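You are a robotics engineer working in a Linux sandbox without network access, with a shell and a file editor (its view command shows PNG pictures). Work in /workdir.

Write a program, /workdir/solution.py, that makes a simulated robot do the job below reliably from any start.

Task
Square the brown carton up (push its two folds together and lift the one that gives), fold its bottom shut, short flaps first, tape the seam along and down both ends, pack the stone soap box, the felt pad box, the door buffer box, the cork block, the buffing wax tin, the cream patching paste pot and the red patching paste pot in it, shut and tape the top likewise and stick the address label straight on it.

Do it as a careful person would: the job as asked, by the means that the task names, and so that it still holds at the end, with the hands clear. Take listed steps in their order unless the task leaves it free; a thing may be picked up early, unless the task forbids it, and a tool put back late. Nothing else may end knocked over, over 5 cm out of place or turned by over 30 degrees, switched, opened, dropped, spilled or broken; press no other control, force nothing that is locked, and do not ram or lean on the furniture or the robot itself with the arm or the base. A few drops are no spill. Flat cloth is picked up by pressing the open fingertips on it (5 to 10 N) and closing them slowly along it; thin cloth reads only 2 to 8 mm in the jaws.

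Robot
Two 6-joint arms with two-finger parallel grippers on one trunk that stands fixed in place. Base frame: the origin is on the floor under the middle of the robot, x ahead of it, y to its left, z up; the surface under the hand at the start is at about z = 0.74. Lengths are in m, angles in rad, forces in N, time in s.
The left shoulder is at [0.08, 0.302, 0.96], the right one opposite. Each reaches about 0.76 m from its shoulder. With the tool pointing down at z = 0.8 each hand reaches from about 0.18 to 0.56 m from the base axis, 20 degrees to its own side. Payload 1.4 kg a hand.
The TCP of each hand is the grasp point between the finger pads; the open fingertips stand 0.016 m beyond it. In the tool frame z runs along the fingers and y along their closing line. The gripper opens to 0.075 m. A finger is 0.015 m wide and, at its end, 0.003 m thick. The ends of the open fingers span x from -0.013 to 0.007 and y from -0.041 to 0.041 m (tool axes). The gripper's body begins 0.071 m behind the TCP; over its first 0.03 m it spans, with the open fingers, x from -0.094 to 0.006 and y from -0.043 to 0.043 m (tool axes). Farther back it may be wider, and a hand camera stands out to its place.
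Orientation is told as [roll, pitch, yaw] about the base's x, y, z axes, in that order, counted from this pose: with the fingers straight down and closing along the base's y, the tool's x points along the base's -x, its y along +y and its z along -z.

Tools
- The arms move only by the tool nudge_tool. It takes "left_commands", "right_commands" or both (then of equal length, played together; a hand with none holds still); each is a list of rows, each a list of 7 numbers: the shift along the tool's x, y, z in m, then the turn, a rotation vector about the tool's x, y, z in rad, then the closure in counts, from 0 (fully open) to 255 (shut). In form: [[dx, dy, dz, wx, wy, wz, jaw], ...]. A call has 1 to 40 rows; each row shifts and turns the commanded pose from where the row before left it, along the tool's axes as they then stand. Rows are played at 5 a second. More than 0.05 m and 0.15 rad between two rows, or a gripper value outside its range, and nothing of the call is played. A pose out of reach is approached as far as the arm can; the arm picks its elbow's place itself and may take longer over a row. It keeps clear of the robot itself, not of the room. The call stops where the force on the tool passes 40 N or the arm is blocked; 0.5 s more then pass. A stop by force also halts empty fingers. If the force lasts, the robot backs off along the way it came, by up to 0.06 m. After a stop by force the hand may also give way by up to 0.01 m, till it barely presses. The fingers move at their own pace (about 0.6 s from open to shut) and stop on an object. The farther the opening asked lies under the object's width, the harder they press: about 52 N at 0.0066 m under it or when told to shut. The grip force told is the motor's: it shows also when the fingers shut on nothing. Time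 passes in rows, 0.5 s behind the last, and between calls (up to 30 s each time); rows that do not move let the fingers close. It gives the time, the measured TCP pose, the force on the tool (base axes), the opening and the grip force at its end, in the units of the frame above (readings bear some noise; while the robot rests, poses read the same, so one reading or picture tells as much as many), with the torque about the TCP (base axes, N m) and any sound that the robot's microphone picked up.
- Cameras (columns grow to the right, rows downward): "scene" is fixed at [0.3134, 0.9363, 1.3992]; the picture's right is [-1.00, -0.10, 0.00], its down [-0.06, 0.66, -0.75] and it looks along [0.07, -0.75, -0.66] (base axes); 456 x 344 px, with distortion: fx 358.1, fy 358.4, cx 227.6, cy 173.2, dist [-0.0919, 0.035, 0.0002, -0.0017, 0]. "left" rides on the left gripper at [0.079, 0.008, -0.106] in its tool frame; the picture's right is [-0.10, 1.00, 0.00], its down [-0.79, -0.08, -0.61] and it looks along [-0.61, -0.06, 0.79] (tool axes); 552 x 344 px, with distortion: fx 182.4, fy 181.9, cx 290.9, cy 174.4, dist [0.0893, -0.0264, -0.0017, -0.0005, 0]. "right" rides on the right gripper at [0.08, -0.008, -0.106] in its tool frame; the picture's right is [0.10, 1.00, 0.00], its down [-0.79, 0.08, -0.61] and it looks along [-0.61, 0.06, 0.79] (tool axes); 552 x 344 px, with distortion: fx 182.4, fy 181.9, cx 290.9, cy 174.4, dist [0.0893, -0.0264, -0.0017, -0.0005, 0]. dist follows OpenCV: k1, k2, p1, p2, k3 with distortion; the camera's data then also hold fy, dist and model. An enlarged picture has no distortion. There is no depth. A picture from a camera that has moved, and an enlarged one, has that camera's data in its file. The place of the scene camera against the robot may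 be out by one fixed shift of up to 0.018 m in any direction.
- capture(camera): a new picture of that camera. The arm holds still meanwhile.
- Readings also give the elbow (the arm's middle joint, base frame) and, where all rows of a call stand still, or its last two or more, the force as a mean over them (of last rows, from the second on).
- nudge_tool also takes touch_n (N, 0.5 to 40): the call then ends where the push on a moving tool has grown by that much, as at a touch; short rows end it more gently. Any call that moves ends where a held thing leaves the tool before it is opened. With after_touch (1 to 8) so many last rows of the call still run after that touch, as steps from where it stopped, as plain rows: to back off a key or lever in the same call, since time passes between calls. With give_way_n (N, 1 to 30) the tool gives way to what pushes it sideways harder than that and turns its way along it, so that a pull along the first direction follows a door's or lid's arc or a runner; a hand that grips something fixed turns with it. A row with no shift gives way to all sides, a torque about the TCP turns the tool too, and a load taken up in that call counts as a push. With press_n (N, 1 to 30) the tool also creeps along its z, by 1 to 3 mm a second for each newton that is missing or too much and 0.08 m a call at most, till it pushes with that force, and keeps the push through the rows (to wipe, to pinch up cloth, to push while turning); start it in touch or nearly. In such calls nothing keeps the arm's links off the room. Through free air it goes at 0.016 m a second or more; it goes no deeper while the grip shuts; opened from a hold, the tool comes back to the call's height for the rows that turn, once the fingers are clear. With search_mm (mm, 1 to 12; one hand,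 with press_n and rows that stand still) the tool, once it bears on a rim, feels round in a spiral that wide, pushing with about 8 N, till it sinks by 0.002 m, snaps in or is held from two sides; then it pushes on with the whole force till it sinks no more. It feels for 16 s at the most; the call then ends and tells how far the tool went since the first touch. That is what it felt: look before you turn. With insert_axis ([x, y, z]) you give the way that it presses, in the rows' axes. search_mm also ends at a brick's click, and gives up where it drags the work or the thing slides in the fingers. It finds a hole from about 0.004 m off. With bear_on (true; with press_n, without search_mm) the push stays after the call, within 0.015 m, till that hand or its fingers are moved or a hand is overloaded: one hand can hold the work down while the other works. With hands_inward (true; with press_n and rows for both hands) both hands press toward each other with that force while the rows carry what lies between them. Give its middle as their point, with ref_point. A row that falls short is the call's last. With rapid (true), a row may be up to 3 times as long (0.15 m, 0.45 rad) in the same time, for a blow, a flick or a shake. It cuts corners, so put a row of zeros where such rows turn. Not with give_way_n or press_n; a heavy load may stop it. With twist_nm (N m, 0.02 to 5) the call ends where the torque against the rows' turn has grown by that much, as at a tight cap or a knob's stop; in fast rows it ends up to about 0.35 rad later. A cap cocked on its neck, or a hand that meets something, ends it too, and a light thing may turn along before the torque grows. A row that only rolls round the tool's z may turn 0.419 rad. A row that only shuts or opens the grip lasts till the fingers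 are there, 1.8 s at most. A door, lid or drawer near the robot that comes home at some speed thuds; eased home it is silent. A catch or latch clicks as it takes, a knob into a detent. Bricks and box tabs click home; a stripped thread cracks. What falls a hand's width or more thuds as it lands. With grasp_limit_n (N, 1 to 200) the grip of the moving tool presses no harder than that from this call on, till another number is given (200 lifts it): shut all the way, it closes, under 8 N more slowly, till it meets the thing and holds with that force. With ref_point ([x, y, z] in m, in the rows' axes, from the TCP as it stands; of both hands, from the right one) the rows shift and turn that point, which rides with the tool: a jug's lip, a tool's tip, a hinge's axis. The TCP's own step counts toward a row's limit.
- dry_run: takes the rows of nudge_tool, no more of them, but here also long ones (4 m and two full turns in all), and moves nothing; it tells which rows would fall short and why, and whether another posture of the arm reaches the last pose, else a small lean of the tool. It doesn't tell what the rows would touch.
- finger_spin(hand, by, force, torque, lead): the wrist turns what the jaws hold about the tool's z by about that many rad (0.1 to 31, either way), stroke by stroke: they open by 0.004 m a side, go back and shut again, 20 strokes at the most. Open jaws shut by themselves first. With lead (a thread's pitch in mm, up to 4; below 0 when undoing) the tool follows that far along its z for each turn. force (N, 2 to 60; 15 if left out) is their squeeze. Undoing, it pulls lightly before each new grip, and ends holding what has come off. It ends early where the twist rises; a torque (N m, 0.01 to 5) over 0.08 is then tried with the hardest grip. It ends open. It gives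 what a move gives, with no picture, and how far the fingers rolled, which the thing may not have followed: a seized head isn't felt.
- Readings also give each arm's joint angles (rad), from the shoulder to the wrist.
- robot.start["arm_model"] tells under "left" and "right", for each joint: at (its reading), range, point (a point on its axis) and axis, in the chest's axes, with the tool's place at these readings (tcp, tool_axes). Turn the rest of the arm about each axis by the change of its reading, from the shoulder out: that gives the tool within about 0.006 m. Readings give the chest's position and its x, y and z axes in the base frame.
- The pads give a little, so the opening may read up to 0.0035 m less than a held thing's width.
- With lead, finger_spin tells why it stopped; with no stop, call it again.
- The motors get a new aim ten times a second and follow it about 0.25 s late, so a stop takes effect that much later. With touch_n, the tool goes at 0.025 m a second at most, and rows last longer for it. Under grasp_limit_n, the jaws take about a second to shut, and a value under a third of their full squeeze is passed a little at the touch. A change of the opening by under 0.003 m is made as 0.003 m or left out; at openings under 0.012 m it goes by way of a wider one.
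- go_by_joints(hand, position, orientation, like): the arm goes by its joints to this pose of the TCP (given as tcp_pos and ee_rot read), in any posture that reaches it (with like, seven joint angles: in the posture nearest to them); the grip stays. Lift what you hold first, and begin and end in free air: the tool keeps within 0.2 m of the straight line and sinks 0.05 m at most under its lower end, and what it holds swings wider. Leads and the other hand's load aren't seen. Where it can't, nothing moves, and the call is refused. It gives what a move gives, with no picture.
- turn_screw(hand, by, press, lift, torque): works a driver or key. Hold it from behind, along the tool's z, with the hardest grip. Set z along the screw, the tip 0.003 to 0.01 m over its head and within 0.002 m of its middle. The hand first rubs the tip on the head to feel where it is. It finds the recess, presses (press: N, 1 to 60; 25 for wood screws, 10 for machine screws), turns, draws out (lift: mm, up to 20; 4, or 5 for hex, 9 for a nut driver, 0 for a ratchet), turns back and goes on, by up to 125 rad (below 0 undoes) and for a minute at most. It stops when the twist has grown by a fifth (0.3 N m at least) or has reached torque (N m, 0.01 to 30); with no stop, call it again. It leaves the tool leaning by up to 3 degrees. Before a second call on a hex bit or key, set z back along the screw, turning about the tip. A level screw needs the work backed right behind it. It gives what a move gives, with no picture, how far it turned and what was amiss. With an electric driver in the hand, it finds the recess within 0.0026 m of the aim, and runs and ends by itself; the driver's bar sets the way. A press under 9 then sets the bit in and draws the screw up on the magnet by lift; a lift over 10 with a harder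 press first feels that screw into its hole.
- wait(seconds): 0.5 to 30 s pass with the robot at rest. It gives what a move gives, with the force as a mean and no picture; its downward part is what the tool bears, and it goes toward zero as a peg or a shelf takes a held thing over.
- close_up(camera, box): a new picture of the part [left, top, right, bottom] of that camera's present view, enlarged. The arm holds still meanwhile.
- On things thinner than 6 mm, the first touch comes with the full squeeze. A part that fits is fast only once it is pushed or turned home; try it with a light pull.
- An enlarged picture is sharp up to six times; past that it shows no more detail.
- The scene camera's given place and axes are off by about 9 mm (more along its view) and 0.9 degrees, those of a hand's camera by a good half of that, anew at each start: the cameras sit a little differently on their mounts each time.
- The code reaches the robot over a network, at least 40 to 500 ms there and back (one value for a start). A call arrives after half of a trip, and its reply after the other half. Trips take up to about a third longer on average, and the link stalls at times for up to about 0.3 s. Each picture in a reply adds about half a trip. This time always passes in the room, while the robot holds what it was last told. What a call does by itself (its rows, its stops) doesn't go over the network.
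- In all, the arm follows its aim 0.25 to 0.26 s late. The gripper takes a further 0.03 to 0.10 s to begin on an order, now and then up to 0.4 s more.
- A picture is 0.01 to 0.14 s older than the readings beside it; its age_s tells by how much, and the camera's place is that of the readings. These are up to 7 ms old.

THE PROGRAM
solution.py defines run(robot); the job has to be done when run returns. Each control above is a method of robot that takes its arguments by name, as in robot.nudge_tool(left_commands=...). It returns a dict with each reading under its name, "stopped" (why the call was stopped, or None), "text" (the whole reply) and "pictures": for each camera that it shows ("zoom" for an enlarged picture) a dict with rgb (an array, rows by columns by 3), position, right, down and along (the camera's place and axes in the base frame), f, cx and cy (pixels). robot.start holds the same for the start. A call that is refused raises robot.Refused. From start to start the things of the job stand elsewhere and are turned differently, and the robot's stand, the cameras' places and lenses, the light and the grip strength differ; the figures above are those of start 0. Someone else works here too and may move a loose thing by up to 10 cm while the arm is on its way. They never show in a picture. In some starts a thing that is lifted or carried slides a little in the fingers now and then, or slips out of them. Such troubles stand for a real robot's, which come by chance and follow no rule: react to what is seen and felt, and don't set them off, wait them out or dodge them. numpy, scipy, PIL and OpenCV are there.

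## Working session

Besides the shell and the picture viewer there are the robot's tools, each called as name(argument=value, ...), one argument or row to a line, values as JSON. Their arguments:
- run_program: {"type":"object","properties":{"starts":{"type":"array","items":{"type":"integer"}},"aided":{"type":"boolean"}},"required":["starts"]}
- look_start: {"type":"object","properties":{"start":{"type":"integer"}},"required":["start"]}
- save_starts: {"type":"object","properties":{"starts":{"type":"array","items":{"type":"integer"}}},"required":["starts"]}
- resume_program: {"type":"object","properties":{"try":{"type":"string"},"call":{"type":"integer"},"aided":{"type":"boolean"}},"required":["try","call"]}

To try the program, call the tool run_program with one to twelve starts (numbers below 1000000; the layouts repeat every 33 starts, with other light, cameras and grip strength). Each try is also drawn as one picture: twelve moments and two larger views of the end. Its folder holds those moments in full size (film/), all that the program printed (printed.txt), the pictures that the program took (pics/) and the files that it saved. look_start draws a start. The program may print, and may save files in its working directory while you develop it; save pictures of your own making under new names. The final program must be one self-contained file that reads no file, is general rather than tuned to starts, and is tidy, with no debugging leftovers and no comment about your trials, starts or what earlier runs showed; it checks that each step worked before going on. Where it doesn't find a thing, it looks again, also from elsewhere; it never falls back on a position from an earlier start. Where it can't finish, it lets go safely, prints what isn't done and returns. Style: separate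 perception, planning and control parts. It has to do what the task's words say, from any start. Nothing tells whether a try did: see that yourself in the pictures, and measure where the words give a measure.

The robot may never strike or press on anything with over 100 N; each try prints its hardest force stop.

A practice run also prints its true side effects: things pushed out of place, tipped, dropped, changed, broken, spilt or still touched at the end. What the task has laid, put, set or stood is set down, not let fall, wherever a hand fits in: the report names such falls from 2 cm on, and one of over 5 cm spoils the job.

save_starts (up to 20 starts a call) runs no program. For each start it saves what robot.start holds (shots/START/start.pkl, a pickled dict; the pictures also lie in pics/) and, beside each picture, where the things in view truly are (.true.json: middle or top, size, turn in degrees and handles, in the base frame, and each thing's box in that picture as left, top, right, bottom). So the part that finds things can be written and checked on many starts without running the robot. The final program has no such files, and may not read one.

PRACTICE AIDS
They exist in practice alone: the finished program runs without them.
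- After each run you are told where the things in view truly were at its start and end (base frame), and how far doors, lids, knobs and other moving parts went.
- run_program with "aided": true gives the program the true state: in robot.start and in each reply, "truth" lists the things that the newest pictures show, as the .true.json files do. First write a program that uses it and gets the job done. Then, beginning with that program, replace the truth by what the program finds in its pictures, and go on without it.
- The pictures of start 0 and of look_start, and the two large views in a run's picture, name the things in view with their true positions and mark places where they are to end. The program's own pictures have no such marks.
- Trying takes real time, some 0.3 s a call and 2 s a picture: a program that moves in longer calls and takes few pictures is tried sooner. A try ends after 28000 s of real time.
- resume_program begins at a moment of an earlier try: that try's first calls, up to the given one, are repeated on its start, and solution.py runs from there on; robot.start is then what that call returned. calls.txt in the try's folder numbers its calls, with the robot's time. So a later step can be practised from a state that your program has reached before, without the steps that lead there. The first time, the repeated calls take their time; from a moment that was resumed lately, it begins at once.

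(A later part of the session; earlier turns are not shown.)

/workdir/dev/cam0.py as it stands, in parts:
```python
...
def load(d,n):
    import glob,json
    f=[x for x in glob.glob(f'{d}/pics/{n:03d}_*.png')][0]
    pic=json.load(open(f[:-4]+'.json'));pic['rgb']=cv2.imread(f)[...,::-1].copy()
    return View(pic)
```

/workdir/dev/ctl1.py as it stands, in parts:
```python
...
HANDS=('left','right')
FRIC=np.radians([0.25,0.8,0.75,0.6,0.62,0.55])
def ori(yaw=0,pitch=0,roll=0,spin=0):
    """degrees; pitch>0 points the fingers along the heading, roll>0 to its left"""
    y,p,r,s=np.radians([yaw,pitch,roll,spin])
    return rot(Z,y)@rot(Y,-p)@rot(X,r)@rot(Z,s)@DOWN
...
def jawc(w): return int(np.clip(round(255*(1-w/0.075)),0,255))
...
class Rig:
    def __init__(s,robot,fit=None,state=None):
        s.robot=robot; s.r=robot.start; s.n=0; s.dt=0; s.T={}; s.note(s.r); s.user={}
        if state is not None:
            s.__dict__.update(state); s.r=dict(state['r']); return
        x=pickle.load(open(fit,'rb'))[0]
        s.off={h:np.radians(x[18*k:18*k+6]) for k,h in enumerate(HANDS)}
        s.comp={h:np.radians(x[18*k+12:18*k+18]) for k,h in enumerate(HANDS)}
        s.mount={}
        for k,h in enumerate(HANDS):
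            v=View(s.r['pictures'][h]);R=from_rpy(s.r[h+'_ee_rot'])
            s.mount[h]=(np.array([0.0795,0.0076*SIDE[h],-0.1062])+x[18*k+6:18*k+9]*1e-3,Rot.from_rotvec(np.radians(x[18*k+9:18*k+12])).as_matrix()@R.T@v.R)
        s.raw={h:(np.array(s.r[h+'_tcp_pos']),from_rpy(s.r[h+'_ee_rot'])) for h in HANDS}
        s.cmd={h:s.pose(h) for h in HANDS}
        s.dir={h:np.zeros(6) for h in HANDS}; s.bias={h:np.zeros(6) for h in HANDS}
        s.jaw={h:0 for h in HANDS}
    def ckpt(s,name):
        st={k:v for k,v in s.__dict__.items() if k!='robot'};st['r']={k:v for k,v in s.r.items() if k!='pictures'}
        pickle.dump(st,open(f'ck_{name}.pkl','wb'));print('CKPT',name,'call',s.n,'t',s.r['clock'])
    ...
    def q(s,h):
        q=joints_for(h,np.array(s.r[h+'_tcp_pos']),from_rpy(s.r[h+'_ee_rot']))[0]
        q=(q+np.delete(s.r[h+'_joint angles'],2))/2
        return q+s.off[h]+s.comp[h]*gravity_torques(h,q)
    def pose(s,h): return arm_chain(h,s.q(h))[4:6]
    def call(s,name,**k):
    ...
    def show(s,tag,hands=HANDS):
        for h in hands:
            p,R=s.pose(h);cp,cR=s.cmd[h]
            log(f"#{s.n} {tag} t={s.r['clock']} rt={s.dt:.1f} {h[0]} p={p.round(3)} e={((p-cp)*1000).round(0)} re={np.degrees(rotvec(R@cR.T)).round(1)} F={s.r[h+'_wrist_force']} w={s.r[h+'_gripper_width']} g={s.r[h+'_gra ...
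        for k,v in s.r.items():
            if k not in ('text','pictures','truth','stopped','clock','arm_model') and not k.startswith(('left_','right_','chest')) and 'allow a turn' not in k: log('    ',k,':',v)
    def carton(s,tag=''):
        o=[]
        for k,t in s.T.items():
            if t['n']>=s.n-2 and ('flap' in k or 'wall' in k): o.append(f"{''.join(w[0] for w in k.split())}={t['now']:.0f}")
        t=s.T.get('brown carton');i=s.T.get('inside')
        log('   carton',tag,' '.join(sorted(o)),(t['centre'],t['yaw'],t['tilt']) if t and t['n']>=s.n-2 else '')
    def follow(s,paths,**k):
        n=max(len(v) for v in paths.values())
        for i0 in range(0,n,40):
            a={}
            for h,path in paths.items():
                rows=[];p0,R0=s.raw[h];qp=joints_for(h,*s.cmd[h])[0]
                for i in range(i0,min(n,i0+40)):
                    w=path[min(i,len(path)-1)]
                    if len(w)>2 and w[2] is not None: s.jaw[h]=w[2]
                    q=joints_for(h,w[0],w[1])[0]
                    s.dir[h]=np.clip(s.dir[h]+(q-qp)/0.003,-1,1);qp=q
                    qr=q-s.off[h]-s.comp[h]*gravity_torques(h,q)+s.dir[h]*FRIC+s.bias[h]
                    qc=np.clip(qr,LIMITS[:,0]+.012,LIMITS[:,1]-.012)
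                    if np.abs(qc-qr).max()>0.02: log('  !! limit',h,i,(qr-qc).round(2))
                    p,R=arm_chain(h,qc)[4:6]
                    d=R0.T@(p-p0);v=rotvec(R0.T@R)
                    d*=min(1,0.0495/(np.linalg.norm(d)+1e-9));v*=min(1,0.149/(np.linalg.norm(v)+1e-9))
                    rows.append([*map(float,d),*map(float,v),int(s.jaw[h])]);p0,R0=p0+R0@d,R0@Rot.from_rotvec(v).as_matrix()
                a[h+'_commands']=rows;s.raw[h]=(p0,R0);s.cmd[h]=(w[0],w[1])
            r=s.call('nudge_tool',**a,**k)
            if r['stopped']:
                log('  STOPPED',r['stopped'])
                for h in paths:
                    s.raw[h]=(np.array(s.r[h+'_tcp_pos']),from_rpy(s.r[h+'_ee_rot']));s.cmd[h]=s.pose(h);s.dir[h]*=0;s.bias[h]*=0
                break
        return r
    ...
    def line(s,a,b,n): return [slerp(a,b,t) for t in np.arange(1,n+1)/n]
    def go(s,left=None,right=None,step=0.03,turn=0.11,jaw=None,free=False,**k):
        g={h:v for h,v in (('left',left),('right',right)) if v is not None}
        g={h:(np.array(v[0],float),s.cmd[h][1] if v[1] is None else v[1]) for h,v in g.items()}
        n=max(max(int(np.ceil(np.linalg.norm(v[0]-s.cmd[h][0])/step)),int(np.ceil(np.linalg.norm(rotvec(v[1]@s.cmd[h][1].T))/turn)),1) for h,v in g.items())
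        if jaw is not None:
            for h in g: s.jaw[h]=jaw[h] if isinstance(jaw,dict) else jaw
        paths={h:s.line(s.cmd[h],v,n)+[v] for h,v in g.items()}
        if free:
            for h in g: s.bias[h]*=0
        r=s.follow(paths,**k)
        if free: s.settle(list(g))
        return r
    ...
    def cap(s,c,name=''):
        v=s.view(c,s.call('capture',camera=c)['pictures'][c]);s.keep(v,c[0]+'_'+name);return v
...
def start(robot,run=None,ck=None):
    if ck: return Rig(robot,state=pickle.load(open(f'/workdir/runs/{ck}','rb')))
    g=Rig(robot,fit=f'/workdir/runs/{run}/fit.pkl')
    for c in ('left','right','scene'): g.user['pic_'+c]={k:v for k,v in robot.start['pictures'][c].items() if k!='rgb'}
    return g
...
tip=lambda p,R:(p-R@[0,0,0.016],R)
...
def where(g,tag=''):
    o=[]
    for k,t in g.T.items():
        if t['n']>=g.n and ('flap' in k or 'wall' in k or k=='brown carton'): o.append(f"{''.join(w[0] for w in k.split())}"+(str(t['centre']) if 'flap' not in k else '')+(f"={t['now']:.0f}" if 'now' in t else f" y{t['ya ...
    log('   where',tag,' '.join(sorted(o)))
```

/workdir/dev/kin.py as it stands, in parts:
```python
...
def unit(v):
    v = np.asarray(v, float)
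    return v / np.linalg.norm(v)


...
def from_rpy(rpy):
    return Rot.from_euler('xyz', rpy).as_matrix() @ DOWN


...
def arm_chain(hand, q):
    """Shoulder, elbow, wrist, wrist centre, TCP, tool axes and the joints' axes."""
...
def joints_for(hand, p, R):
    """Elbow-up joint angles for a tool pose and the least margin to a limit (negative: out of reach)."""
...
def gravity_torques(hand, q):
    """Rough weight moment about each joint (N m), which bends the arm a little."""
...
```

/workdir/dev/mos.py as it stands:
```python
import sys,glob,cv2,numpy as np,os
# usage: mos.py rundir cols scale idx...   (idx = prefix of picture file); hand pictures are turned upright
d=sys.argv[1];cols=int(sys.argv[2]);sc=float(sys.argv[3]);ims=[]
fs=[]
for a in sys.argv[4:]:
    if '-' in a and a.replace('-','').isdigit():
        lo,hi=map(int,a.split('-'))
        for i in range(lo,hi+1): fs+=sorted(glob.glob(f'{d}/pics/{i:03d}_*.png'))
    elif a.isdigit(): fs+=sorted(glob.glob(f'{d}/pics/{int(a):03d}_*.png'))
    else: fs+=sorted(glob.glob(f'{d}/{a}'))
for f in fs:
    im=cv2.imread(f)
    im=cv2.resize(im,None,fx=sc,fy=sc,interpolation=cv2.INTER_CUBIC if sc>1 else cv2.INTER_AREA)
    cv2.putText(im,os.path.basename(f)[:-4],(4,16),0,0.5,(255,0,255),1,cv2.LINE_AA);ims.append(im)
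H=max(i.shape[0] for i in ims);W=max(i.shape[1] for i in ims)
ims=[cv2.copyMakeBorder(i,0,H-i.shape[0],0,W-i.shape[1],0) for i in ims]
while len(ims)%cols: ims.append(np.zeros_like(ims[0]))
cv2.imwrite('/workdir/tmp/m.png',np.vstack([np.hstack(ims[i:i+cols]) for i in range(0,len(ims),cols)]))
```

```bash
cd /workdir; cut -c1-200 runs/014_start9/log.txt | head -50;  python3 dev/mos.py runs/014_start9 3 1.0 'v/*.png'
```

```text
  !! limit right 0 [0.   0.   0.   0.11 0.   0.  ]
#70 pre t=132.9 rt=2.3 l p=[0.481 0.196 0.825] e=[1. 0. 2.] re=[0.1 0.1 0. ] F=[-2.6, 1.2, 4.5] w=0.0446 g=0.0
#70 pre t=132.9 rt=2.3 r p=[ 0.472 -0.096  0.821] e=[ 1.  1. -2.] re=[0.  0.3 0.1] F=[-2.1, -1.4, 4.0] w=0.0451 g=0.1
   carton  bw=91 lbf=1 ltf=0 lw=89 rbf=0 rtf=0 rw=89 ([0.482, 0.049, 0.742], -92.0, 0)
#71 clamp t=134.7 rt=2.8 l p=[0.489 0.17  0.824] e=[ 9. 14.  1.] re=[ 1.2 -1.2  3.1] F=[0.4, 5.6, 3.4] w=0.0446 g=0.0
#71 clamp t=134.7 rt=2.8 r p=[ 0.481 -0.07   0.82 ] e=[  9. -13.  -3.] re=[-0.9 -0.4 -3.2] F=[-2.1, -5.5, 3.2] w=0.0451 g=0.1
   where  bc[0.485, 0.046, 0.742] y-90.0 t0 bw[0.485, 0.043, 0.895]=91 lbf=1 ltf=0 lw[0.485, 0.157, 0.819]=89 rbf=0 rtf=0 rw[0.485, -0.067, 0.819]=89
#72 th0 t=135.9 rt=2.7 l p=[0.487 0.168 0.847] e=[ 8. 13. -3.] re=[ 1.3 -0.5  3. ] F=[2.1, 4.3, -3.9] w=0.0446 g=0.0
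#72 th0 t=135.9 rt=2.7 r p=[ 0.48  -0.071  0.843] e=[  8. -14.  -7.] re=[-1.1  0.2 -3.7] F=[2.7, -3.3, -4.5] w=0.0451 g=0.1
   where  bc[0.485, 0.046, 0.742] y-90.0 t0 bw[0.485, 0.042, 0.895]=91 lbf=1 ltf=0 lw[0.485, 0.156, 0.819]=89 rbf=0 rtf=0 rw[0.485, -0.068, 0.819]=89
#73 th30 t=138.3 rt=3.7 l p=[0.48  0.169 0.9  ] e=[ 8. 13. -5.] re=[ 1.8 -1.1  2. ] F=[0.5, 4.7, -3.3] w=0.0446 g=0.1
#73 th30 t=138.3 rt=3.7 r p=[ 0.472 -0.071  0.89 ] e=[  7. -14. -14.] re=[-2.8  0.1 -3.1] F=[-1.2, -4.1, -3.4] w=0.0451 g=0.0
   where  bc[0.484, 0.05, 0.742] y-91.0 t0 bw[0.484, 0.044, 0.895]=93 lbf=1 ltf=0 lw[0.486, 0.159, 0.819]=87 rbf=0 rtf=0 rw[0.481, -0.065, 0.819]=87
#75 th60 t=140.9 rt=4.1 l p=[0.465 0.158 0.92 ] e=[-1.  2. -3.] re=[ 1.3 -0.8 -0.3] F=[-7.3, -1.6, -0.8] w=0.0446 g=0.0
#75 th60 t=140.9 rt=4.1 r p=[ 0.46  -0.058  0.922] e=[ 2. -1. -0.] re=[-0.2 -0.5 -0.5] F=[-6.7, -0.9, 0.6] w=0.0451 g=0.1
   where  bbf=0 bc[0.482, 0.06, 0.742] y-92.0 t0 bw[0.481, 0.044, 0.895]=96 lbf=1 lw[0.485, 0.164, 0.818]=84 rbf=0 rw[0.478, -0.06, 0.818]=84
  !! limit left 7 [0.   0.   0.   0.08 0.   0.  ]
  !! limit left 8 [0.   0.   0.   0.08 0.   0.  ]
#76 th90 t=143.3 rt=3.5 l p=[0.47  0.157 0.897] e=[12.  1. -4.] re=[ 0.1 -5.1  0.3] F=[-10.2, -0.1, 1.4] w=0.0446 g=0.1
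#76 th90 t=143.3 rt=3.5 r p=[ 0.456 -0.056  0.905] e=[4. 0. 5.] re=[ 0.6 -1.7  0. ] F=[-7.8, 0.6, 2.5] w=0.0451 g=0.0
   where  bbf=0 bc[0.482, 0.06, 0.742] y-93.0 t0 bw[0.479, -0.012, 0.877]=119 lbf=1 lw[0.486, 0.135, 0.81]=61 rbf=0 rw[0.476, -0.088, 0.808]=61
  !! limit left 0 [0.   0.   0.   0.04 0.   0.  ]
#78 down t=145.1 rt=3.0 l p=[0.461 0.157 0.872] e=[2. 0. 2.] re=[ 0.1 -0.2  0.2] F=[-1.9, 0.8, 2.2] w=0.0446 g=0.0
#78 down t=145.1 rt=3.0 r p=[ 0.454 -0.059  0.877] e=[ 3. -2.  6.] re=[ 1.  -0.5 -0.5] F=[0.6, -0.6, 3.7] w=0.0449 g=0.1
   where  bbf=0 bc[0.479, 0.094, 0.744] y-92.0 t1 bw[0.476, -0.017, 0.849]=136 lbf=1 ltf=0 lw[0.481, 0.15, 0.801]=44 rbf=0 rw[0.474, -0.073, 0.793]=44
  !! limit left 1 [0.   0.   0.   0.04 0.   0.  ]
  !! limit left 2 [0.   0.   0.   0.06 0.   0.  ]
  !! limit left 3 [0.   0.   0.   0.08 0.   0.  ]
  !! limit left 4 [0.  0.  0.  0.1 0.  0. ]
  !! limit left 5 [0.   0.   0.   0.12 0.   0.  ]
  !! limit left 6 [0.   0.   0.   0.12 0.   0.  ]
#79 open t=147.1 rt=2.9 l p=[0.479 0.208 0.862] e=[18.  2. -8.] re=[ 1.  -7.   0.1] F=[-10.1, -2.3, 1.7] w=0.0446 g=0.1
#79 open t=147.1 rt=2.9 r p=[ 0.449 -0.105  0.873] e=[-0.  2.  2.] re=[ 0.6  0.  -0.3] F=[-3.5, 0.5, 2.0] w=0.0451 g=0.1
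   where  bbf=0 bc[0.479, 0.094, 0.743] y-92.0 t1 bw[0.475, -0.019, 0.846]=138 lbf=1 ltf=0 lw[0.481, 0.149, 0.797]=42 rbf=0 rw[0.474, -0.074, 0.792]=42
```

View /workdir/tmp/m.png

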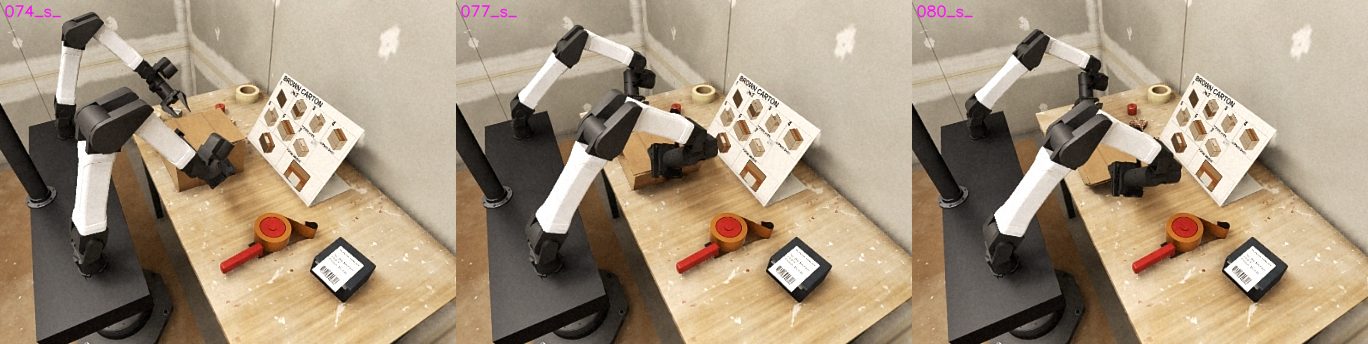

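```bash
cd /workdir; cat >> dev/ctl1.py <<'EOF'
def cframe(g):
    a,b=np.array(g.T['left wall']['centre']),np.array(g.T['right wall']['centre'])
    l=a-b;l[2]=0;l=unit(l)
    if l[1]<0: l=-l
    c=(a+b)/2;c[2]=0.74
    return c,np.degrees(np.arctan2(-l[0],l[1])),l,np.cross(l,Z)
EOF
cat > solution.py <<'EOF'
import sys; sys.path.insert(0,'/workdir/dev')
from ctl1 import *
def run(robot):
    g=start(robot,ck='011_start9/ck_sq.pkl')
    c=np.array([0.482,0.049,0.74]);a=-2;l=rot(Z,np.radians(a))@Y;f=rot(Z,np.radians(a))@X
    def clamp(H,p,gap): return {h:tip(H+l*SIDE[h]*(0.11+gap),ori(a,p,-SIDE[h]*45)) for h in HANDS}
    g.go(right=([0.45,-0.16,0.98],ori(a,40,30)),left=([0.45,0.25,0.98],ori(a,40,-30)),jaw=255)
    C=c+Z*0.08;d0=-f*0.040
    g.go(**clamp(C+d0+Z*0.07,55,0.04))
    g.go(**clamp(C+d0,55,0.02))
    g.go(**clamp(C+d0,55,-0.022),step=0.01);g.show('clamp');where(g)
    H=C+d0;H[2]=0.95
    g.go(**clamp(H,40,-0.022),step=0.012);g.show('lift');where(g)
    for p in (30,20,10,5):
        g.go(**clamp(H,p,-0.022),turn=0.05);g.show(f'p{p}',['left']);where(g)
    g.cap('scene')
    H[2]=0.74+0.124+0.036;H+=f*0.015
    g.go(**clamp(H,5,-0.022),step=0.008);g.show('down');where(g)
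    g.go(**clamp(H,5,0.03),step=0.008);g.show('open');where(g)
    g.cap('scene')
    g.ckpt('stand')
EOF
```

```text
(no output)
```

resume_program(
  try="runs/011_start9",
  call=67,
  aided=true,
)

```text
start 9: the program ran to its end; ended at 146 s after 13 calls; force stops 0; side effects: none; picture: runs/015_start9/film.png
truly, at the start (base frame, m): brown carton middle [0.498, -0.03, 0.742], turned -98.0 degrees; stone soap box middle [0.429, 0.272, 0.754], turned -140.0 degrees; brown carton inside top [0.454, -0.024, 0.818], turned -98.0 degrees; felt pad box middle [0.559, 0.254, 0.756], turned 136.0 degrees; door buffer box middle [0.51, 0.42, 0.752], turned 135.0 degrees; cork block middle [0.682, 0.232, 0.753], turned 36.0 degrees; buffing wax tin middle [0.374, 0.162, 0.755], turned 38.0 degrees; patching paste pot middle [0.417, 0.404, 0.76], turned 57.0 degrees; patching paste pot middle [0.702, 0.341, 0.76], turned -101.0 degrees; address label middle [0.611, -0.557, 0.815], turned -79.0 degrees; brown carton front bottom flap middle [0.41, -0.018, 0.742], turned to 0.0 degrees (shut 90.0, open 0.0); brown carton back bottom flap middle [0.389, -0.166, 0.751], turned to 0.0 degrees (shut 90.0, open 0.0); brown carton left bottom flap middle [0.419, 0.016, 0.748], turned to 0.0 degrees (shut 90.0, open 0.0); brown carton back wall middle [0.477, -0.179, 0.751], turned to 178.0 degrees (shut 90.0, open 0.0); brown carton left wall middle [0.503, 0.005, 0.748], turned to 2.0 degrees (shut 90.0, open 0.0); brown carton right wall middle [0.472, -0.214, 0.744], turned to 2.0 degrees (shut 90.0, open 0.0)
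truly, at the end (base frame, m): brown carton middle [0.356, 0.062, 0.866], turned -82.0 degrees; stone soap box middle [0.429, 0.272, 0.754], turned -140.0 degrees; brown carton inside top [0.432, 0.072, 0.911], turned -82.0 degrees; felt pad box middle [0.559, 0.254, 0.756], turned 136.0 degrees; door buffer box middle [0.51, 0.42, 0.752], turned 135.0 degrees; cork block middle [0.682, 0.232, 0.753], turned 36.0 degrees; buffing wax tin middle [0.375, 0.202, 0.755], turned 35.0 degrees; patching paste pot middle [0.417, 0.404, 0.76], turned 57.0 degrees; patching paste pot middle [0.702, 0.341, 0.76], turned -101.0 degrees; address label middle [0.611, -0.557, 0.815], turned -79.0 degrees; brown carton right wall middle [0.446, -0.062, 0.866], turned to 72.3 degrees (shut 90.0, open 0.0); brown carton left bottom flap middle [0.417, 0.159, 0.951], turned to 1.4 degrees (shut 90.0, open 0.0); brown carton right bottom flap middle [0.446, -0.062, 0.951], turned to 0.0 degrees (shut 90.0, open 0.0); brown carton left wall middle [0.417, 0.16, 0.866], turned to 72.3 degrees (shut 90.0, open 0.0); brown carton right top flap middle [0.446, -0.062, 0.782], turned to 0.0 degrees (shut 90.0, open 0.0); brown carton left top flap middle [0.417, 0.16, 0.782], turned to -0.0 degrees (shut 90.0, open 0.0)
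truly, parts that move: brown carton front bottom flap turns from 90 (shut) to 0 (open) degrees: 0 at the start, 0 to 0.2 on the way, 0.2 at the end; brown carton back bottom flap turns from 90 (shut) to 0 (open) degrees: 0 at the start, 0 to 0 on the way, 0 at the end; brown carton left bottom flap turns from 90 (shut) to 0 (open) degrees: 0 at the start, 0 to 1.7 on the way, 1.4 at the end; brown carton back wall turns from 90 (shut) to 0 (open) degrees: 178 at the start, 90.6 to 178 on the way, 90.6 at the end; brown carton left wall turns from 90 (shut) to 0 (open) degrees: 2 at the start, 2 to 89.4 on the way, 72.3 at the end; brown carton right wall turns from 90 (shut) to 0 (open) degrees: 2 at the start, 2 to 89.4 on the way, 72.3 at the end; brown carton back top flap turns from 90 (shut) to 0 (open) degrees: 0 at the start, 0 to 0 on the way, 0 at the end; brown carton right top flap turns from 90 (shut) to 0 (open) degrees: 0 at the start, 0 to 0 on the way, 0 at the end
CKPT stand call 80 t 146.3
```

```bash
cd /workdir; cut -c1-200 runs/015_start9/log.txt | head -50;  python3 dev/mos.py runs/015_start9 3 1.0 'v/*.png'
```

```text
#71 clamp t=132.4 rt=2.4 l p=[0.444 0.166 0.823] e=[ 7. 16. -3.] re=[ 2.  -0.1  3.4] F=[-0.2, 6.4, 3.7] w=0.0 g=39.2
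#71 clamp t=132.4 rt=2.4 r p=[ 0.438 -0.066  0.821] e=[  9. -17.  -6.] re=[-1.8 -0.3 -3.8] F=[-3.7, -7.7, 3.4] w=0.0 g=38.6
   where  bbf=0 bc[0.491, 0.049, 0.742] y-90.0 t0 lbf=2 ltf=0 lw[0.492, 0.157, 0.819]=87 rbf=0 rtf=0 rw[0.49, -0.067, 0.819]=87
#72 lift t=135.6 rt=6.5 l p=[0.446 0.167 0.95 ] e=[ 7. 17. -9.] re=[ 3.4 -0.5  3.1] F=[-1.2, 3.1, -4.3] w=0.0 g=39.4
#72 lift t=135.6 rt=6.5 r p=[ 0.437 -0.065  0.942] e=[  6. -17. -16.] re=[-3.4  0.5 -3.4] F=[-1.4, -3.7, -4.1] w=0.0 g=38.7
   where  bc[0.359, 0.05, 0.919] y-92.0 t114 fbf=0 lbf=2 lw[0.432, 0.159, 0.888]=89 rbf=0 rtf=0 rw[0.426, -0.064, 0.887]=89
#73 p30 t=137.2 rt=2.4 l p=[0.447 0.167 0.951] e=[ 7. 17. -9.] re=[ 4.  -0.7  2.5] F=[-6.0, 3.1, -2.3] w=0.0 g=38.7
   where  bc[0.362, 0.052, 0.903] y-92.0 t103 fbf=0 lbf=2 lw[0.44, 0.159, 0.886]=89 rbf=0 rtf=0 rw[0.432, -0.064, 0.884]=89
#74 p20 t=138.9 rt=3.3 l p=[0.447 0.167 0.951] e=[ 6. 17. -9.] re=[ 4.4 -0.9  2.1] F=[-7.3, 2.2, -3.1] w=0.0 g=39.1
   where  bc[0.357, 0.051, 0.911] y-91.0 t109 fbf=0 lbf=2 lw[0.432, 0.159, 0.886]=88 rbf=0 rtf=0 rw[0.427, -0.065, 0.886]=88
#75 p10 t=140.5 rt=2.6 l p=[0.448 0.167 0.951] e=[  4.  18. -10.] re=[ 4.6 -0.9  1.4] F=[-9.0, 3.3, -1.5] w=0.0 g=39.7
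   where  bc[0.355, 0.051, 0.911] y-91.0 t109 fbf=0 lbf=2 lw[0.429, 0.159, 0.885]=88 rbf=0 rtf=0 rw[0.426, -0.065, 0.886]=88
#76 p5 t=141.7 rt=2.4 l p=[0.448 0.167 0.952] e=[ 3. 17. -9.] re=[ 4.5 -1.1  1. ] F=[-9.2, 3.5, -2.4] w=0.0 g=39.3
   where  bc[0.355, 0.051, 0.911] y-91.0 t108 fbf=0 lbf=2 lw[0.429, 0.158, 0.886]=87 rbf=0 rtf=0 rw[0.427, -0.065, 0.887]=87
#78 down t=144.1 rt=3.6 l p=[0.467 0.166 0.919] e=[ 8. 17.  7.] re=[ 1.3 -1.8  1.8] F=[-0.5, 6.9, 4.5] w=0.0 g=39.5
#78 down t=144.1 rt=3.6 r p=[ 0.454 -0.065  0.905] e=[  1. -16.  -6.] re=[-2.8  0.7 -1.6] F=[0.5, -5.6, 3.9] w=0.0 g=38.8
   where  bc[0.354, 0.054, 0.896] y-88.0 t103 lbf=1 ltf=-0 lw[0.425, 0.159, 0.879]=83 rbf=0 rtf=0 rw[0.432, -0.064, 0.879]=83
#79 open t=146.3 rt=2.7 l p=[0.46  0.202 0.913] e=[-1.  0.  2.] re=[ 0.5 -0.2  0.2] F=[-9.7, -2.4, -0.6] w=0.0 g=38.7
#79 open t=146.3 rt=2.7 r p=[ 0.45  -0.102  0.905] e=[-1. -1. -7.] re=[-0.5  0.6 -0.1] F=[6.0, 1.0, -1.0] w=0.0 g=38.2
   where  bc[0.356, 0.062, 0.866] y-82.0 t90 lbf=1 ltf=-0 lw[0.417, 0.16, 0.866]=72 rbf=0 rtf=0 rw[0.446, -0.062, 0.866]=72
```

View /workdir/tmp/m.png

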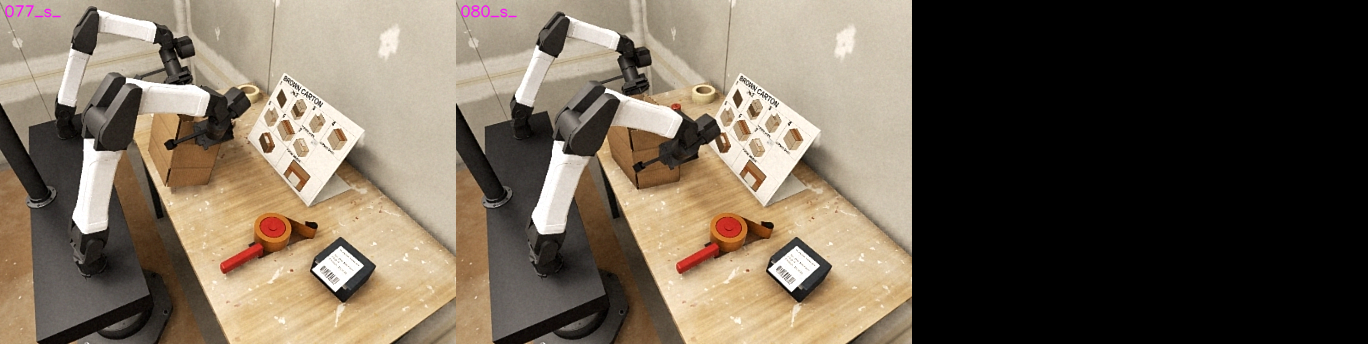

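```bash
cd /workdir/dev; cat servo_fit.py | head -40; cat > kp_fit.py <<'EOF'
from ctl1 import *
import glob
rows=[]
def jac(h,q,pt=None):
    sh,el,wr,ce,tcp,R,ax=arm_chain(h,q);pt=tcp if pt is None else pt
    piv=[np.array([0.06,0.3*SIDE[h],0.96]),sh,el,wr,ce,ce]
    return np.array([np.r_[np.cross(ax[j],pt-piv[j]),ax[j]] for j in range(6)]).T
for f in glob.glob('../runs/*/ck_*.pkl'):
    s=pickle.load(open(f,'rb'))
    for h in HANDS:
        r=s['r'];q=joints_for(h,np.array(r[h+'_tcp_pos']),from_rpy(r[h+'_ee_rot']))[0];qc=joints_for(h,*s['raw'][h])[0]
        tau=jac(h,q).T@np.r_[r[h+'_wrist_force'],r[h+'_moment']]
        print(f[8:],h[0],np.degrees(q-qc).round(2),tau.round(2),(tau/(q-qc)).round(0))
EOF
python3 kp_fit.py
```

```text
import pickle
from calib_fit import *
def jac(h,q):
    sh,el,wr,ce,tcp,R,ax=arm_chain(h,q)
    piv=[np.array([.06,.3*SIDE[h],.96]),sh,el,wr,ce,ce]
    return np.array([np.r_[np.cross(ax[j],tcp-piv[j]),ax[j]] for j in range(6)]).T
if __name__=='__main__':
  np.set_printoptions(precision=3)
  for s in (0,9,17):
    log=pickle.load(open(f'../runs/005_start{s}/log.pkl','rb'))
    for h in ('left','right'):
        E=[];T=[];D=[];G=[];prev=None
        for n,name,cmd,r in log:
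            if name!='wait': continue
            qc=joints_for(h,*cmd[h])[0];q=np.delete(r[h+'_joint angles'],2)
            if prev is not None:
                a=prev;b=cmd[h];w=rotvec(b[1]@a[1].T)
                qb=joints_for(h,a[0]+(b[0]-a[0])*.85,Rot.from_rotvec(w*.85).as_matrix()@a[1])[0]
                E.append(q-qc);D.append(np.clip((qc-qb)/0.01,-1,1));G.append(grav(h,q))
                T.append(jac(h,q).T@np.r_[r[h+'_mean force'],r[h+'_moment']])
            prev=cmd[h]
        E,T,D,G=map(np.array,(E,T,D,G))
        print(s,h)
        for j in range(6):
            k=np.linalg.lstsq(np.c_[E[:,j],np.ones(len(E))],T[:,j],rcond=None)[0]
            A=np.c_[D[:,j],np.ones(len(E))];c=np.linalg.lstsq(A,np.degrees(E[:,j]),rcond=None)[0]
            A2=np.c_[A,G[:,j]];c2=np.linalg.lstsq(A2,np.degrees(E[:,j]),rcond=None)[0]
            print('  j',j,'kp,bias',k,'res',(T[:,j]-k[0]*E[:,j]-k[1]).std().round(2),' fric,bias deg',c,'res',(A@c-np.degrees(E[:,j])).std().round(2),c2,(A2@c2-np.degrees(E[:,j])).std().round(2))
006_start9/ck_down.pkl l [-0.08 -1.72 -1.33  2.07 -0.57  0.27] [ 1.07 -0.31  1.72  2.46 -0.5   0.13] [-728.   10.  -74.   68.   50.   26.]
006_start9/ck_down.pkl r [-0.56 -5.95 -1.26  7.69 -5.36  0.03] [-0.31 -7.06 -1.51  1.79 -1.03  0.02] [32. 68. 69. 13. 11. 34.]
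006_start9/ck_up.pkl l [-0.17 -1.51 -1.5   2.24 -1.28  0.3 ] [ 0.3  -1.24  0.76  1.78 -0.46  0.05] [-101.   47.  -29.   46.   21.   10.]
006_start9/ck_up.pkl r [-0.43 -0.65  0.6   1.1  -0.9  -0.97] [ 0.97  0.67  1.94  1.39 -0.26 -0.1 ] [-130.  -60.  185.   72.   16.    6.]
009_start9/ck_up.pkl l [-0.54 -1.65 -1.06  1.66 -0.17 -0.57] [-1.19 -1.67 -0.38  0.49 -0.3   0.  ] [125.  58.  20.  17. 103.  -0.]
009_start9/ck_up.pkl r [-1.58 -2.39  0.77  1.5   1.85 -1.2 ] [-1.02  0.46  2.66  2.98  0.58 -0.48] [ 37. -11. 198. 113.  18.  23.]
012_start9/ck_clamp.pkl l [-1.5  -0.73 -0.03  0.86  1.6  -1.14] [-1.87 -1.4  -0.52 -0.53  0.31 -0.09] [  71.  110. 1073.  -35.   11.    5.]
012_start9/ck_clamp.pkl r [-1.5  -0.75  0.94 -1.    1.65 -1.04] [-1.9  -0.88  0.84 -0.24  0.44 -0.19] [72. 68. 51. 14. 15. 10.]
012_start9/ck_stand.pkl l [ 0.28 -1.12  0.18  0.53  0.09  0.84] [ 1.42  0.73  1.49  1.63 -0.03  0.1 ] [296. -37. 478. 176. -21.   7.]
012_start9/ck_stand.pkl r [ 0.35  1.54 -0.25 -0.47  0.9   0.84] [-0.01  0.72  0.05 -0.42  0.29 -0.03] [ -1.  27. -12.  51.  18.  -2.]
014_start9/ck_stand.pkl l [ 0.32 -1.12  0.48 -0.41 -0.56  0.85] [ 1.74  0.38  2.11  1.67  0.32 -0.37] [ 308.  -20.  251. -236.  -32.  -25.]
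014_start9/ck_stand.pkl r [ 0.41 -1.24  0.14 -0.98 -1.29  0.92] [ 0.78 -0.46  0.52  0.59 -0.21 -0.17] [109.  21. 218. -35.  10. -10.]
015_start9/ck_stand.pkl l [ 0.32 -1.7   1.67 -1.17  1.16  1.02] [ 1.8   0.67  2.53  1.87 -0.    0.13] [323. -23.  87. -91.  -0.   7.]
015_start9/ck_stand.pkl r [ 0.28  1.51 -0.52 -0.71  1.04  0.5 ] [-0.83 -0.01 -1.48 -1.24  0.41  0.03] [-170.   -1.  164.   99.   22.    4.]
013_start9/ck_stand.pkl l [ 0.25 -1.46  1.51 -0.97  1.17  0.76] [ 1.67  0.46  2.19  1.73 -0.05  0.13] [ 381.  -18.   83. -103.   -3.   10.]
013_start9/ck_stand.pkl r [ 0.34  1.64 -0.63 -0.81  1.07  0.59] [-1.07 -0.19 -1.63 -1.27  0.42  0.03] [-178.   -7.  147.   90.   23.    3.]
010_start9/ck_130.pkl l [ 0.23 -1.35  0.86 -0.69  0.95  0.93] [ 0.93  0.29  1.19  1.02 -0.    0.18] [234. -12.  79. -85.  -0.  11.]
010_start9/ck_130.pkl r [-0.13 -1.8   0.15  0.59 -1.89 -0.19] [ 1.48  0.8   2.45  2.57 -0.46 -0.22] [-644.  -25.  953.  250.   14.   68.]
011_start9/ck_sq.pkl l [-0.1   0.43  0.04  0.24 -0.51 -0.44] [ 0.34 -0.34 -1.01 -0.68 -0.22 -0.1 ] [ -195.   -45. -1439.  -160.    24.    14.]
011_start9/ck_sq.pkl r [ 0.25 -1.47  2.87 -1.74  0.7   0.4 ] [ 0.42 -0.04  0.21  0.41 -0.09  0.02] [ 95.   2.   4. -13.  -7.   2.]
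008_start9/ck_down.pkl l [-0.18 -1.59 -1.38  1.9   0.53 -0.44] [-0.16 -2.1  -0.72  0.41 -0.24  0.04] [ 53.  76.  30.  12. -26.  -6.]
008_start9/ck_down.pkl r [ 0.24 -3.79 -1.03  4.6  -1.28  0.77] [-0.12 -4.76 -1.39  1.11 -0.25  0.12] [-27.  72.  77.  14.  11.   9.]
008_start9/ck_up.pkl l [-1.37 -1.87  0.04  3.02  0.5  -0.84] [-0.77 -1.35  1.12  1.7  -0.05 -0.15] [  32.   41. 1586.   32.   -6.   11.]
008_start9/ck_up.pkl r [-0.16 -1.53  1.38  0.3  -0.62 -0.5 ] [ 0.88  1.05  2.45  2.15 -0.14 -0.17] [-322.  -40.  102.  406.   13.   20.]
```

```bash
cd /workdir; python3 - <<'EOF'
s=open('dev/ctl1.py').read()
s=s.replace("def ori(","""KP=np.array([80,80,80,10,10,10.]);FLEX=np.radians([0.5,0.2,0.6,0.2,0.2,0.2])
def jac(h,q,pt=(0,0,0)):
    sh,el,wr,ce,tcp,R,ax=arm_chain(h,q);pt=tcp+R@np.asarray(pt,float)
    piv=np.array([[0.06,0.3*SIDE[h],0.96],sh,el,wr,ce,ce])
    return np.cross(ax,pt-piv).T
def ori(""",1)
s=s.replace("s.__dict__.update(state); s.r=dict(state['r']); return","s.__dict__.update(state); s.r=dict(state['r']); s.F=state.get('F',{h:np.zeros(3) for h in HANDS}); s.pt=state.get('pt',{h:np.array([0,0,.016]) for h in HANDS}); return")
s=s.replace("        s.jaw={h:0 for h in HANDS}\n","        s.jaw={h:0 for h in HANDS}; s.F={h:np.zeros(3) for h in HANDS}; s.pt={h:np.array([0,0,.016]) for h in HANDS}\n")
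s=s.replace("        return q+s.off[h]+s.comp[h]*gravity_torques(h,q)\n","        return q+s.off[h]+s.comp[h]*gravity_torques(h,q)-FLEX*(s.F[h]@jac(h,q,s.pt[h]))\n")
s=s.replace("                    qr=q-s.off[h]-s.comp[h]*gravity_torques(h,q)+s.dir[h]*FRIC+s.bias[h]\n","""                    if len(w)>3: s.F[h]=w[3]
                    qr=q-s.off[h]-s.comp[h]*gravity_torques(h,q)+s.dir[h]*FRIC+s.bias[h]+(1/KP+FLEX)*(s.F[h]@jac(h,q,s.pt[h]))
""")
s=s.replace("jaw=None,free=False,**k):","jaw=None,free=False,force=None,n=1,**k):")
s=s.replace("/turn)),1) for h,v in g.items())","/turn)),n) for h,v in g.items())")
s=s.replace("        if free:\n            for h in g: s.bias[h]*=0\n","""        if force is not None:
            for h in force: paths[h]=[(w[0],w[1],None,s.F[h]+(np.asarray(force[h],float)-s.F[h])*min(1,(i+1)/n)) for i,w in enumerate(paths[h])]
        if free:
            for h in g: s.bias[h]*=0
""")
open('dev/ctl1.py','w').write(s)
EOF
cat > solution.py <<'EOF'
import sys; sys.path.insert(0,'/workdir/dev')
from ctl1 import *
def run(robot):
    g=start(robot,ck='011_start9/ck_sq.pkl')
    c=np.array([0.482,0.047,0.74]);a=-2;l=rot(Z,np.radians(a))@Y;f=rot(Z,np.radians(a))@X
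    def clamp(H,p,gap):
        o={}
        for h in HANDS:
            R=ori(a,p,-SIDE[h]*50,SIDE[h]*90);o[h]=(H+l*SIDE[h]*(0.1135+gap)-R@[0.006,0,0.016],R)
        return o
    F=lambda n:{h:-l*SIDE[h]*n for h in HANDS}
    C=c+Z*0.082
    g.go(**clamp(C+Z*0.14-f*0.02,40,0.06),jaw=jawc(0.05))
    g.go(**clamp(C+Z*0.06,66,0.04))
    g.go(**clamp(C,66,0.015));g.show('pre');g.carton()
    g.go(**clamp(C,66,-0.002),step=0.01);g.show('touch');where(g)
    g.go(**clamp(C,66,-0.002),force=F(12),n=6);g.show('clamp');where(g)
    for th in (0,30,60,88):
        t=np.radians(th);Rr=rot(l,t)
        hgt=0.079*np.cos(t)+0.126*np.sin(t)
        C=c+Z*(hgt+0.025)-f*0.04*th/90
        g.go(**clamp(C,66-th,-0.002),step=0.015,turn=0.07);g.show(f'th{th}');where(g)
        if th==0 and g.T['left wall']['centre'][2]<0.825: return
        if th in (30,88): g.cap('scene')
    g.go(**clamp(C-Z*0.028,-22,-0.002),step=0.008);g.show('down');where(g)
    g.go(**clamp(C-Z*0.028,-22,0),force=F(0),n=5);g.show('release');where(g)
    g.go(**clamp(C-Z*0.028,-15,0.03),step=0.01);g.show('open');where(g)
    g.cap('scene')
    g.ckpt('stand')
EOF
```

```text
(no output)
```

resume_program(
  try="runs/011_start9",
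  call=67,
  aided=true,
)

```text
start 9: the program ran to its end; ended at 151 s after 15 calls; force stops 0; side effects: none; picture: runs/016_start9/film.png
truly, at the start (base frame, m): brown carton middle [0.498, -0.03, 0.742], turned -98.0 degrees; stone soap box middle [0.429, 0.272, 0.754], turned -140.0 degrees; brown carton inside top [0.454, -0.024, 0.818], turned -98.0 degrees; felt pad box middle [0.559, 0.254, 0.756], turned 136.0 degrees; door buffer box middle [0.51, 0.42, 0.752], turned 135.0 degrees; cork block middle [0.682, 0.232, 0.753], turned 36.0 degrees; buffing wax tin middle [0.374, 0.162, 0.755], turned 38.0 degrees; patching paste pot middle [0.417, 0.404, 0.76], turned 57.0 degrees; patching paste pot middle [0.702, 0.341, 0.76], turned -101.0 degrees; address label middle [0.611, -0.557, 0.815], turned -79.0 degrees; brown carton front bottom flap middle [0.41, -0.018, 0.742], turned to 0.0 degrees (shut 90.0, open 0.0); brown carton back bottom flap middle [0.389, -0.166, 0.751], turned to 0.0 degrees (shut 90.0, open 0.0); brown carton left bottom flap middle [0.419, 0.016, 0.748], turned to 0.0 degrees (shut 90.0, open 0.0); brown carton back wall middle [0.477, -0.179, 0.751], turned to 178.0 degrees (shut 90.0, open 0.0); brown carton left wall middle [0.503, 0.005, 0.748], turned to 2.0 degrees (shut 90.0, open 0.0); brown carton right wall middle [0.472, -0.214, 0.744], turned to 2.0 degrees (shut 90.0, open 0.0)
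truly, at the end (base frame, m): brown carton middle [0.472, 0.059, 0.742], turned -94.0 degrees; stone soap box middle [0.427, 0.261, 0.754], turned -149.0 degrees; brown carton inside top [0.427, 0.062, 0.818], turned -94.0 degrees; felt pad box middle [0.559, 0.254, 0.756], turned 136.0 degrees; door buffer box middle [0.51, 0.42, 0.752], turned 135.0 degrees; cork block middle [0.682, 0.232, 0.753], turned 36.0 degrees; buffing wax tin middle [0.376, 0.205, 0.755], turned 34.0 degrees; patching paste pot middle [0.417, 0.404, 0.76], turned 57.0 degrees; patching paste pot middle [0.702, 0.341, 0.76], turned -101.0 degrees; address label middle [0.611, -0.557, 0.815], turned -79.0 degrees; brown carton left bottom flap middle [0.394, 0.164, 0.818], turned to 1.2 degrees (shut 90.0, open 0.0); brown carton left wall middle [0.479, 0.158, 0.818], turned to 80.9 degrees (shut 90.0, open 0.0); brown carton right wall middle [0.463, -0.065, 0.817], turned to 80.9 degrees (shut 90.0, open 0.0); brown carton right bottom flap middle [0.378, -0.058, 0.817], turned to 0.1 degrees (shut 90.0, open 0.0); brown carton right top flap middle [0.547, -0.071, 0.817], turned to -0.0 degrees (shut 90.0, open 0.0); brown carton left top flap middle [0.564, 0.152, 0.818], turned to 0.0 degrees (shut 90.0, open 0.0)
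truly, parts that move: brown carton front bottom flap turns from 90 (shut) to 0 (open) degrees: 0 at the start, 0 to 0.4 on the way, 0.4 at the end; brown carton back bottom flap turns from 90 (shut) to 0 (open) degrees: 0 at the start, 0 to 0 on the way, 0 at the end; brown carton left bottom flap turns from 90 (shut) to 0 (open) degrees: 0 at the start, 0 to 1.3 on the way, 1.2 at the end; brown carton back wall turns from 90 (shut) to 0 (open) degrees: 178 at the start, 90 to 178 on the way, 99.1 at the end; brown carton left wall turns from 90 (shut) to 0 (open) degrees: 2 at the start, 2 to 90.1 on the way, 80.9 at the end; brown carton right wall turns from 90 (shut) to 0 (open) degrees: 2 at the start, 2 to 90.1 on the way, 80.9 at the end; brown carton back top flap turns from 90 (shut) to 0 (open) degrees: 0 at the start, 0 to 0 on the way, 0 at the end; brown carton right top flap turns from 90 (shut) to 0 (open) degrees: 0 at the start, 0 to 0 on the way, -0 at the end
CKPT stand call 82 t 150.3
```

```bash
cd /workdir; cut -c1-200 runs/016_start9/log.txt | head -50;  python3 dev/mos.py runs/016_start9 3 1.0 'v/*.png'
```

```text
  !! limit right 0 [0.   0.   0.   0.12 0.   0.  ]
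#70 pre t=133.0 rt=1.8 l p=[0.483 0.192 0.828] e=[2. 1. 4.] re=[ 0.1 -0.4  0.1] F=[-2.6, 1.4, 4.9] w=0.0504 g=0.0
#70 pre t=133.0 rt=1.8 r p=[ 0.472 -0.096  0.822] e=[ 1.  1. -3.] re=[ 0.1  0.4 -0. ] F=[-2.1, -1.4, 4.0] w=0.0499 g=0.1
   carton  bw=91 lbf=1 ltf=0 lw=89 rbf=0 rtf=0 rw=89 ([0.482, 0.049, 0.742], -92.0, 0)
#71 touch t=134.2 rt=2.0 l p=[0.482 0.176 0.828] e=[1. 1. 4.] re=[ 0.3 -1.2 -0.2] F=[-0.1, 1.7, 3.3] w=0.0501 g=0.0
#71 touch t=134.2 rt=2.0 r p=[ 0.473 -0.079  0.824] e=[ 0.  1. -0.] re=[0.2 0.2 0.1] F=[-1.9, -1.2, 4.2] w=0.0499 g=0.1
   where  bc[0.482, 0.049, 0.742] y-92.0 t0 bw[0.482, 0.047, 0.895]=91 lbf=1 ltf=0 lw[0.486, 0.16, 0.819]=89 rbf=0 rtf=0 rw[0.479, -0.064, 0.819]=89
#72 clamp t=136.2 rt=2.9 l p=[0.487 0.186 0.83 ] e=[ 5. 11.  6.] re=[ 0.2 -1.8  1.5] F=[1.4, 17.8, 2.9] w=0.0501 g=0.0
#72 clamp t=136.2 rt=2.9 r p=[ 0.478 -0.089  0.823] e=[ 6. -9. -1.] re=[ 0.2  0.2 -1.7] F=[-3.3, -17.6, 4.5] w=0.0499 g=0.6
   where  bc[0.483, 0.044, 0.742] y-91.0 t0 bw[0.483, 0.043, 0.896]=90 lbf=1 ltf=0 lw[0.485, 0.155, 0.819]=90 rbf=0 rtf=0 rw[0.481, -0.069, 0.819]=90
#73 th0 t=137.5 rt=2.2 l p=[0.482 0.183 0.844] e=[ 1.  8. -3.] re=[0.2 0.2 1.6] F=[2.8, 16.7, -4.8] w=0.0501 g=0.1
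#73 th0 t=137.5 rt=2.2 r p=[ 0.476 -0.092  0.833] e=[  4. -12. -13.] re=[-0.3  2.1 -2.9] F=[3.3, -16.0, -5.8] w=0.0499 g=0.3
   where  bc[0.478, 0.042, 0.753] y-90.0 t2 bw[0.482, 0.04, 0.907]=90 lbf=1 ltf=0 lw[0.481, 0.153, 0.832]=90 rbf=0 rtf=0 rw[0.48, -0.071, 0.828]=90
#74 th30 t=140.1 rt=5.1 l p=[0.45  0.144 0.909] e=[-19. -31.   8.] re=[-4.9  1.1 -6.2] F=[0.3, -0.3, -4.0] w=0.0504 g=0.1
#74 th30 t=140.1 rt=5.1 r p=[ 0.443 -0.049  0.914] e=[-18.  31.  13.] re=[ 3.8 -1.9  6.9] F=[-0.9, -0.2, -2.9] w=0.0499 g=0.3
   where  bbf=0 bc[0.487, 0.039, 0.835] y-78.0 t59 bw[0.48, 0.075, 0.983]=136 fbf=0 lbf=1 lw[0.471, 0.114, 0.814]=44 rbf=0
#76 th60 t=142.9 rt=4.5 l p=[0.447 0.146 0.936] e=[-12. -29.  17.] re=[-5.7  0.9 -3.2] F=[-7.3, 0.1, 1.6] w=0.0504 g=0.1
#76 th60 t=142.9 rt=4.5 r p=[ 0.436 -0.051  0.932] e=[-14.  29.  13.] re=[ 4.5 -1.3  4.8] F=[-7.2, 0.3, 0.7] w=0.0499 g=0.1
   where  bbf=0 bc[0.476, 0.037, 0.833] y-84.0 t55 bw[0.476, 0.082, 0.979]=129 lbf=1 lw[0.469, 0.123, 0.815]=51 rbf=0 rw[0.483, -0.004, 0.997]=51
#77 th88 t=145.1 rt=3.5 l p=[0.456 0.145 0.934] e=[  6. -31.  35.] re=[-8.5 -1.6  1.1] F=[-6.2, 0.8, 4.7] w=0.0504 g=0.0
#77 th88 t=145.1 rt=3.5 r p=[ 0.439 -0.056  0.919] e=[-2. 23. 20.] re=[ 5.9 -2.2  1.8] F=[-6.7, -1.8, 1.8] w=0.0499 g=0.1
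   where  bbf=0 bc[0.467, 0.035, 0.825] y-94.0 t49 bw[0.469, 0.061, 0.975]=130 lbf=1 lw[0.473, 0.121, 0.816]=50 rbf=0 rw[0.462, -0.025, 0.984]=50
#79 down t=146.9 rt=3.1 l p=[0.446 0.147 0.884] e=[ -3. -29.  13.] re=[-5.2  1.5 -0. ] F=[-0.5, 2.0, 2.4] w=0.0504 g=0.1
#79 down t=146.9 rt=3.1 r p=[ 0.436 -0.055  0.89 ] e=[-4. 24. 19.] re=[ 7.2 -1.7  2. ] F=[1.6, -2.9, 1.7] w=0.0499 g=0.1
   where  bc[0.468, 0.049, 0.811] y-96.0 t39 bw[0.465, 0.023, 0.961]=140 fbf=0 lbf=1 lw[0.475, 0.123, 0.817]=40 rbf=0 rw[0.457, -0.051, 0.955]=40
#80 release t=148.7 rt=4.1 l p=[0.446 0.177 0.87 ] e=[-3. -1. -1.] re=[-0.2  0.9  0.1] F=[-7.3, -2.2, 1.2] w=0.0504 g=0.1
#80 release t=148.7 rt=4.1 r p=[ 0.441 -0.08   0.874] e=[1. 1. 3.] re=[ 1.3  0.  -0.2] F=[-1.1, 0.6, 1.8] w=0.0499 g=0.0
   where  bc[0.472, 0.059, 0.742] y-94.0 t0 bw[0.47, 0.035, 0.894]=99 lbf=1 lw[0.479, 0.158, 0.818]=81 rbf=0 rtf=-0 rw[0.463, -0.065, 0.817]=81
#81 open t=150.3 rt=1.9 l p=[0.448 0.208 0.867] e=[-2. -0. -4.] re=[-0.1  0.9  0.3] F=[4.1, 0.8, -1.1] w=0.0504 g=0.0
#81 open t=150.3 rt=1.9 r p=[ 0.438 -0.11   0.867] e=[-1.  1. -5.] re=[0.3 0.6 0.1] F=[5.5, -0.4, -1.7] w=0.0499 g=0.1
   where  bc[0.472, 0.059, 0.742] y-94.0 t0 lbf=1 ltf=0 lw[0.479, 0.158, 0.818]=81 rbf=0 rtf=-0 rw[0.463, -0.065, 0.817]=81
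```

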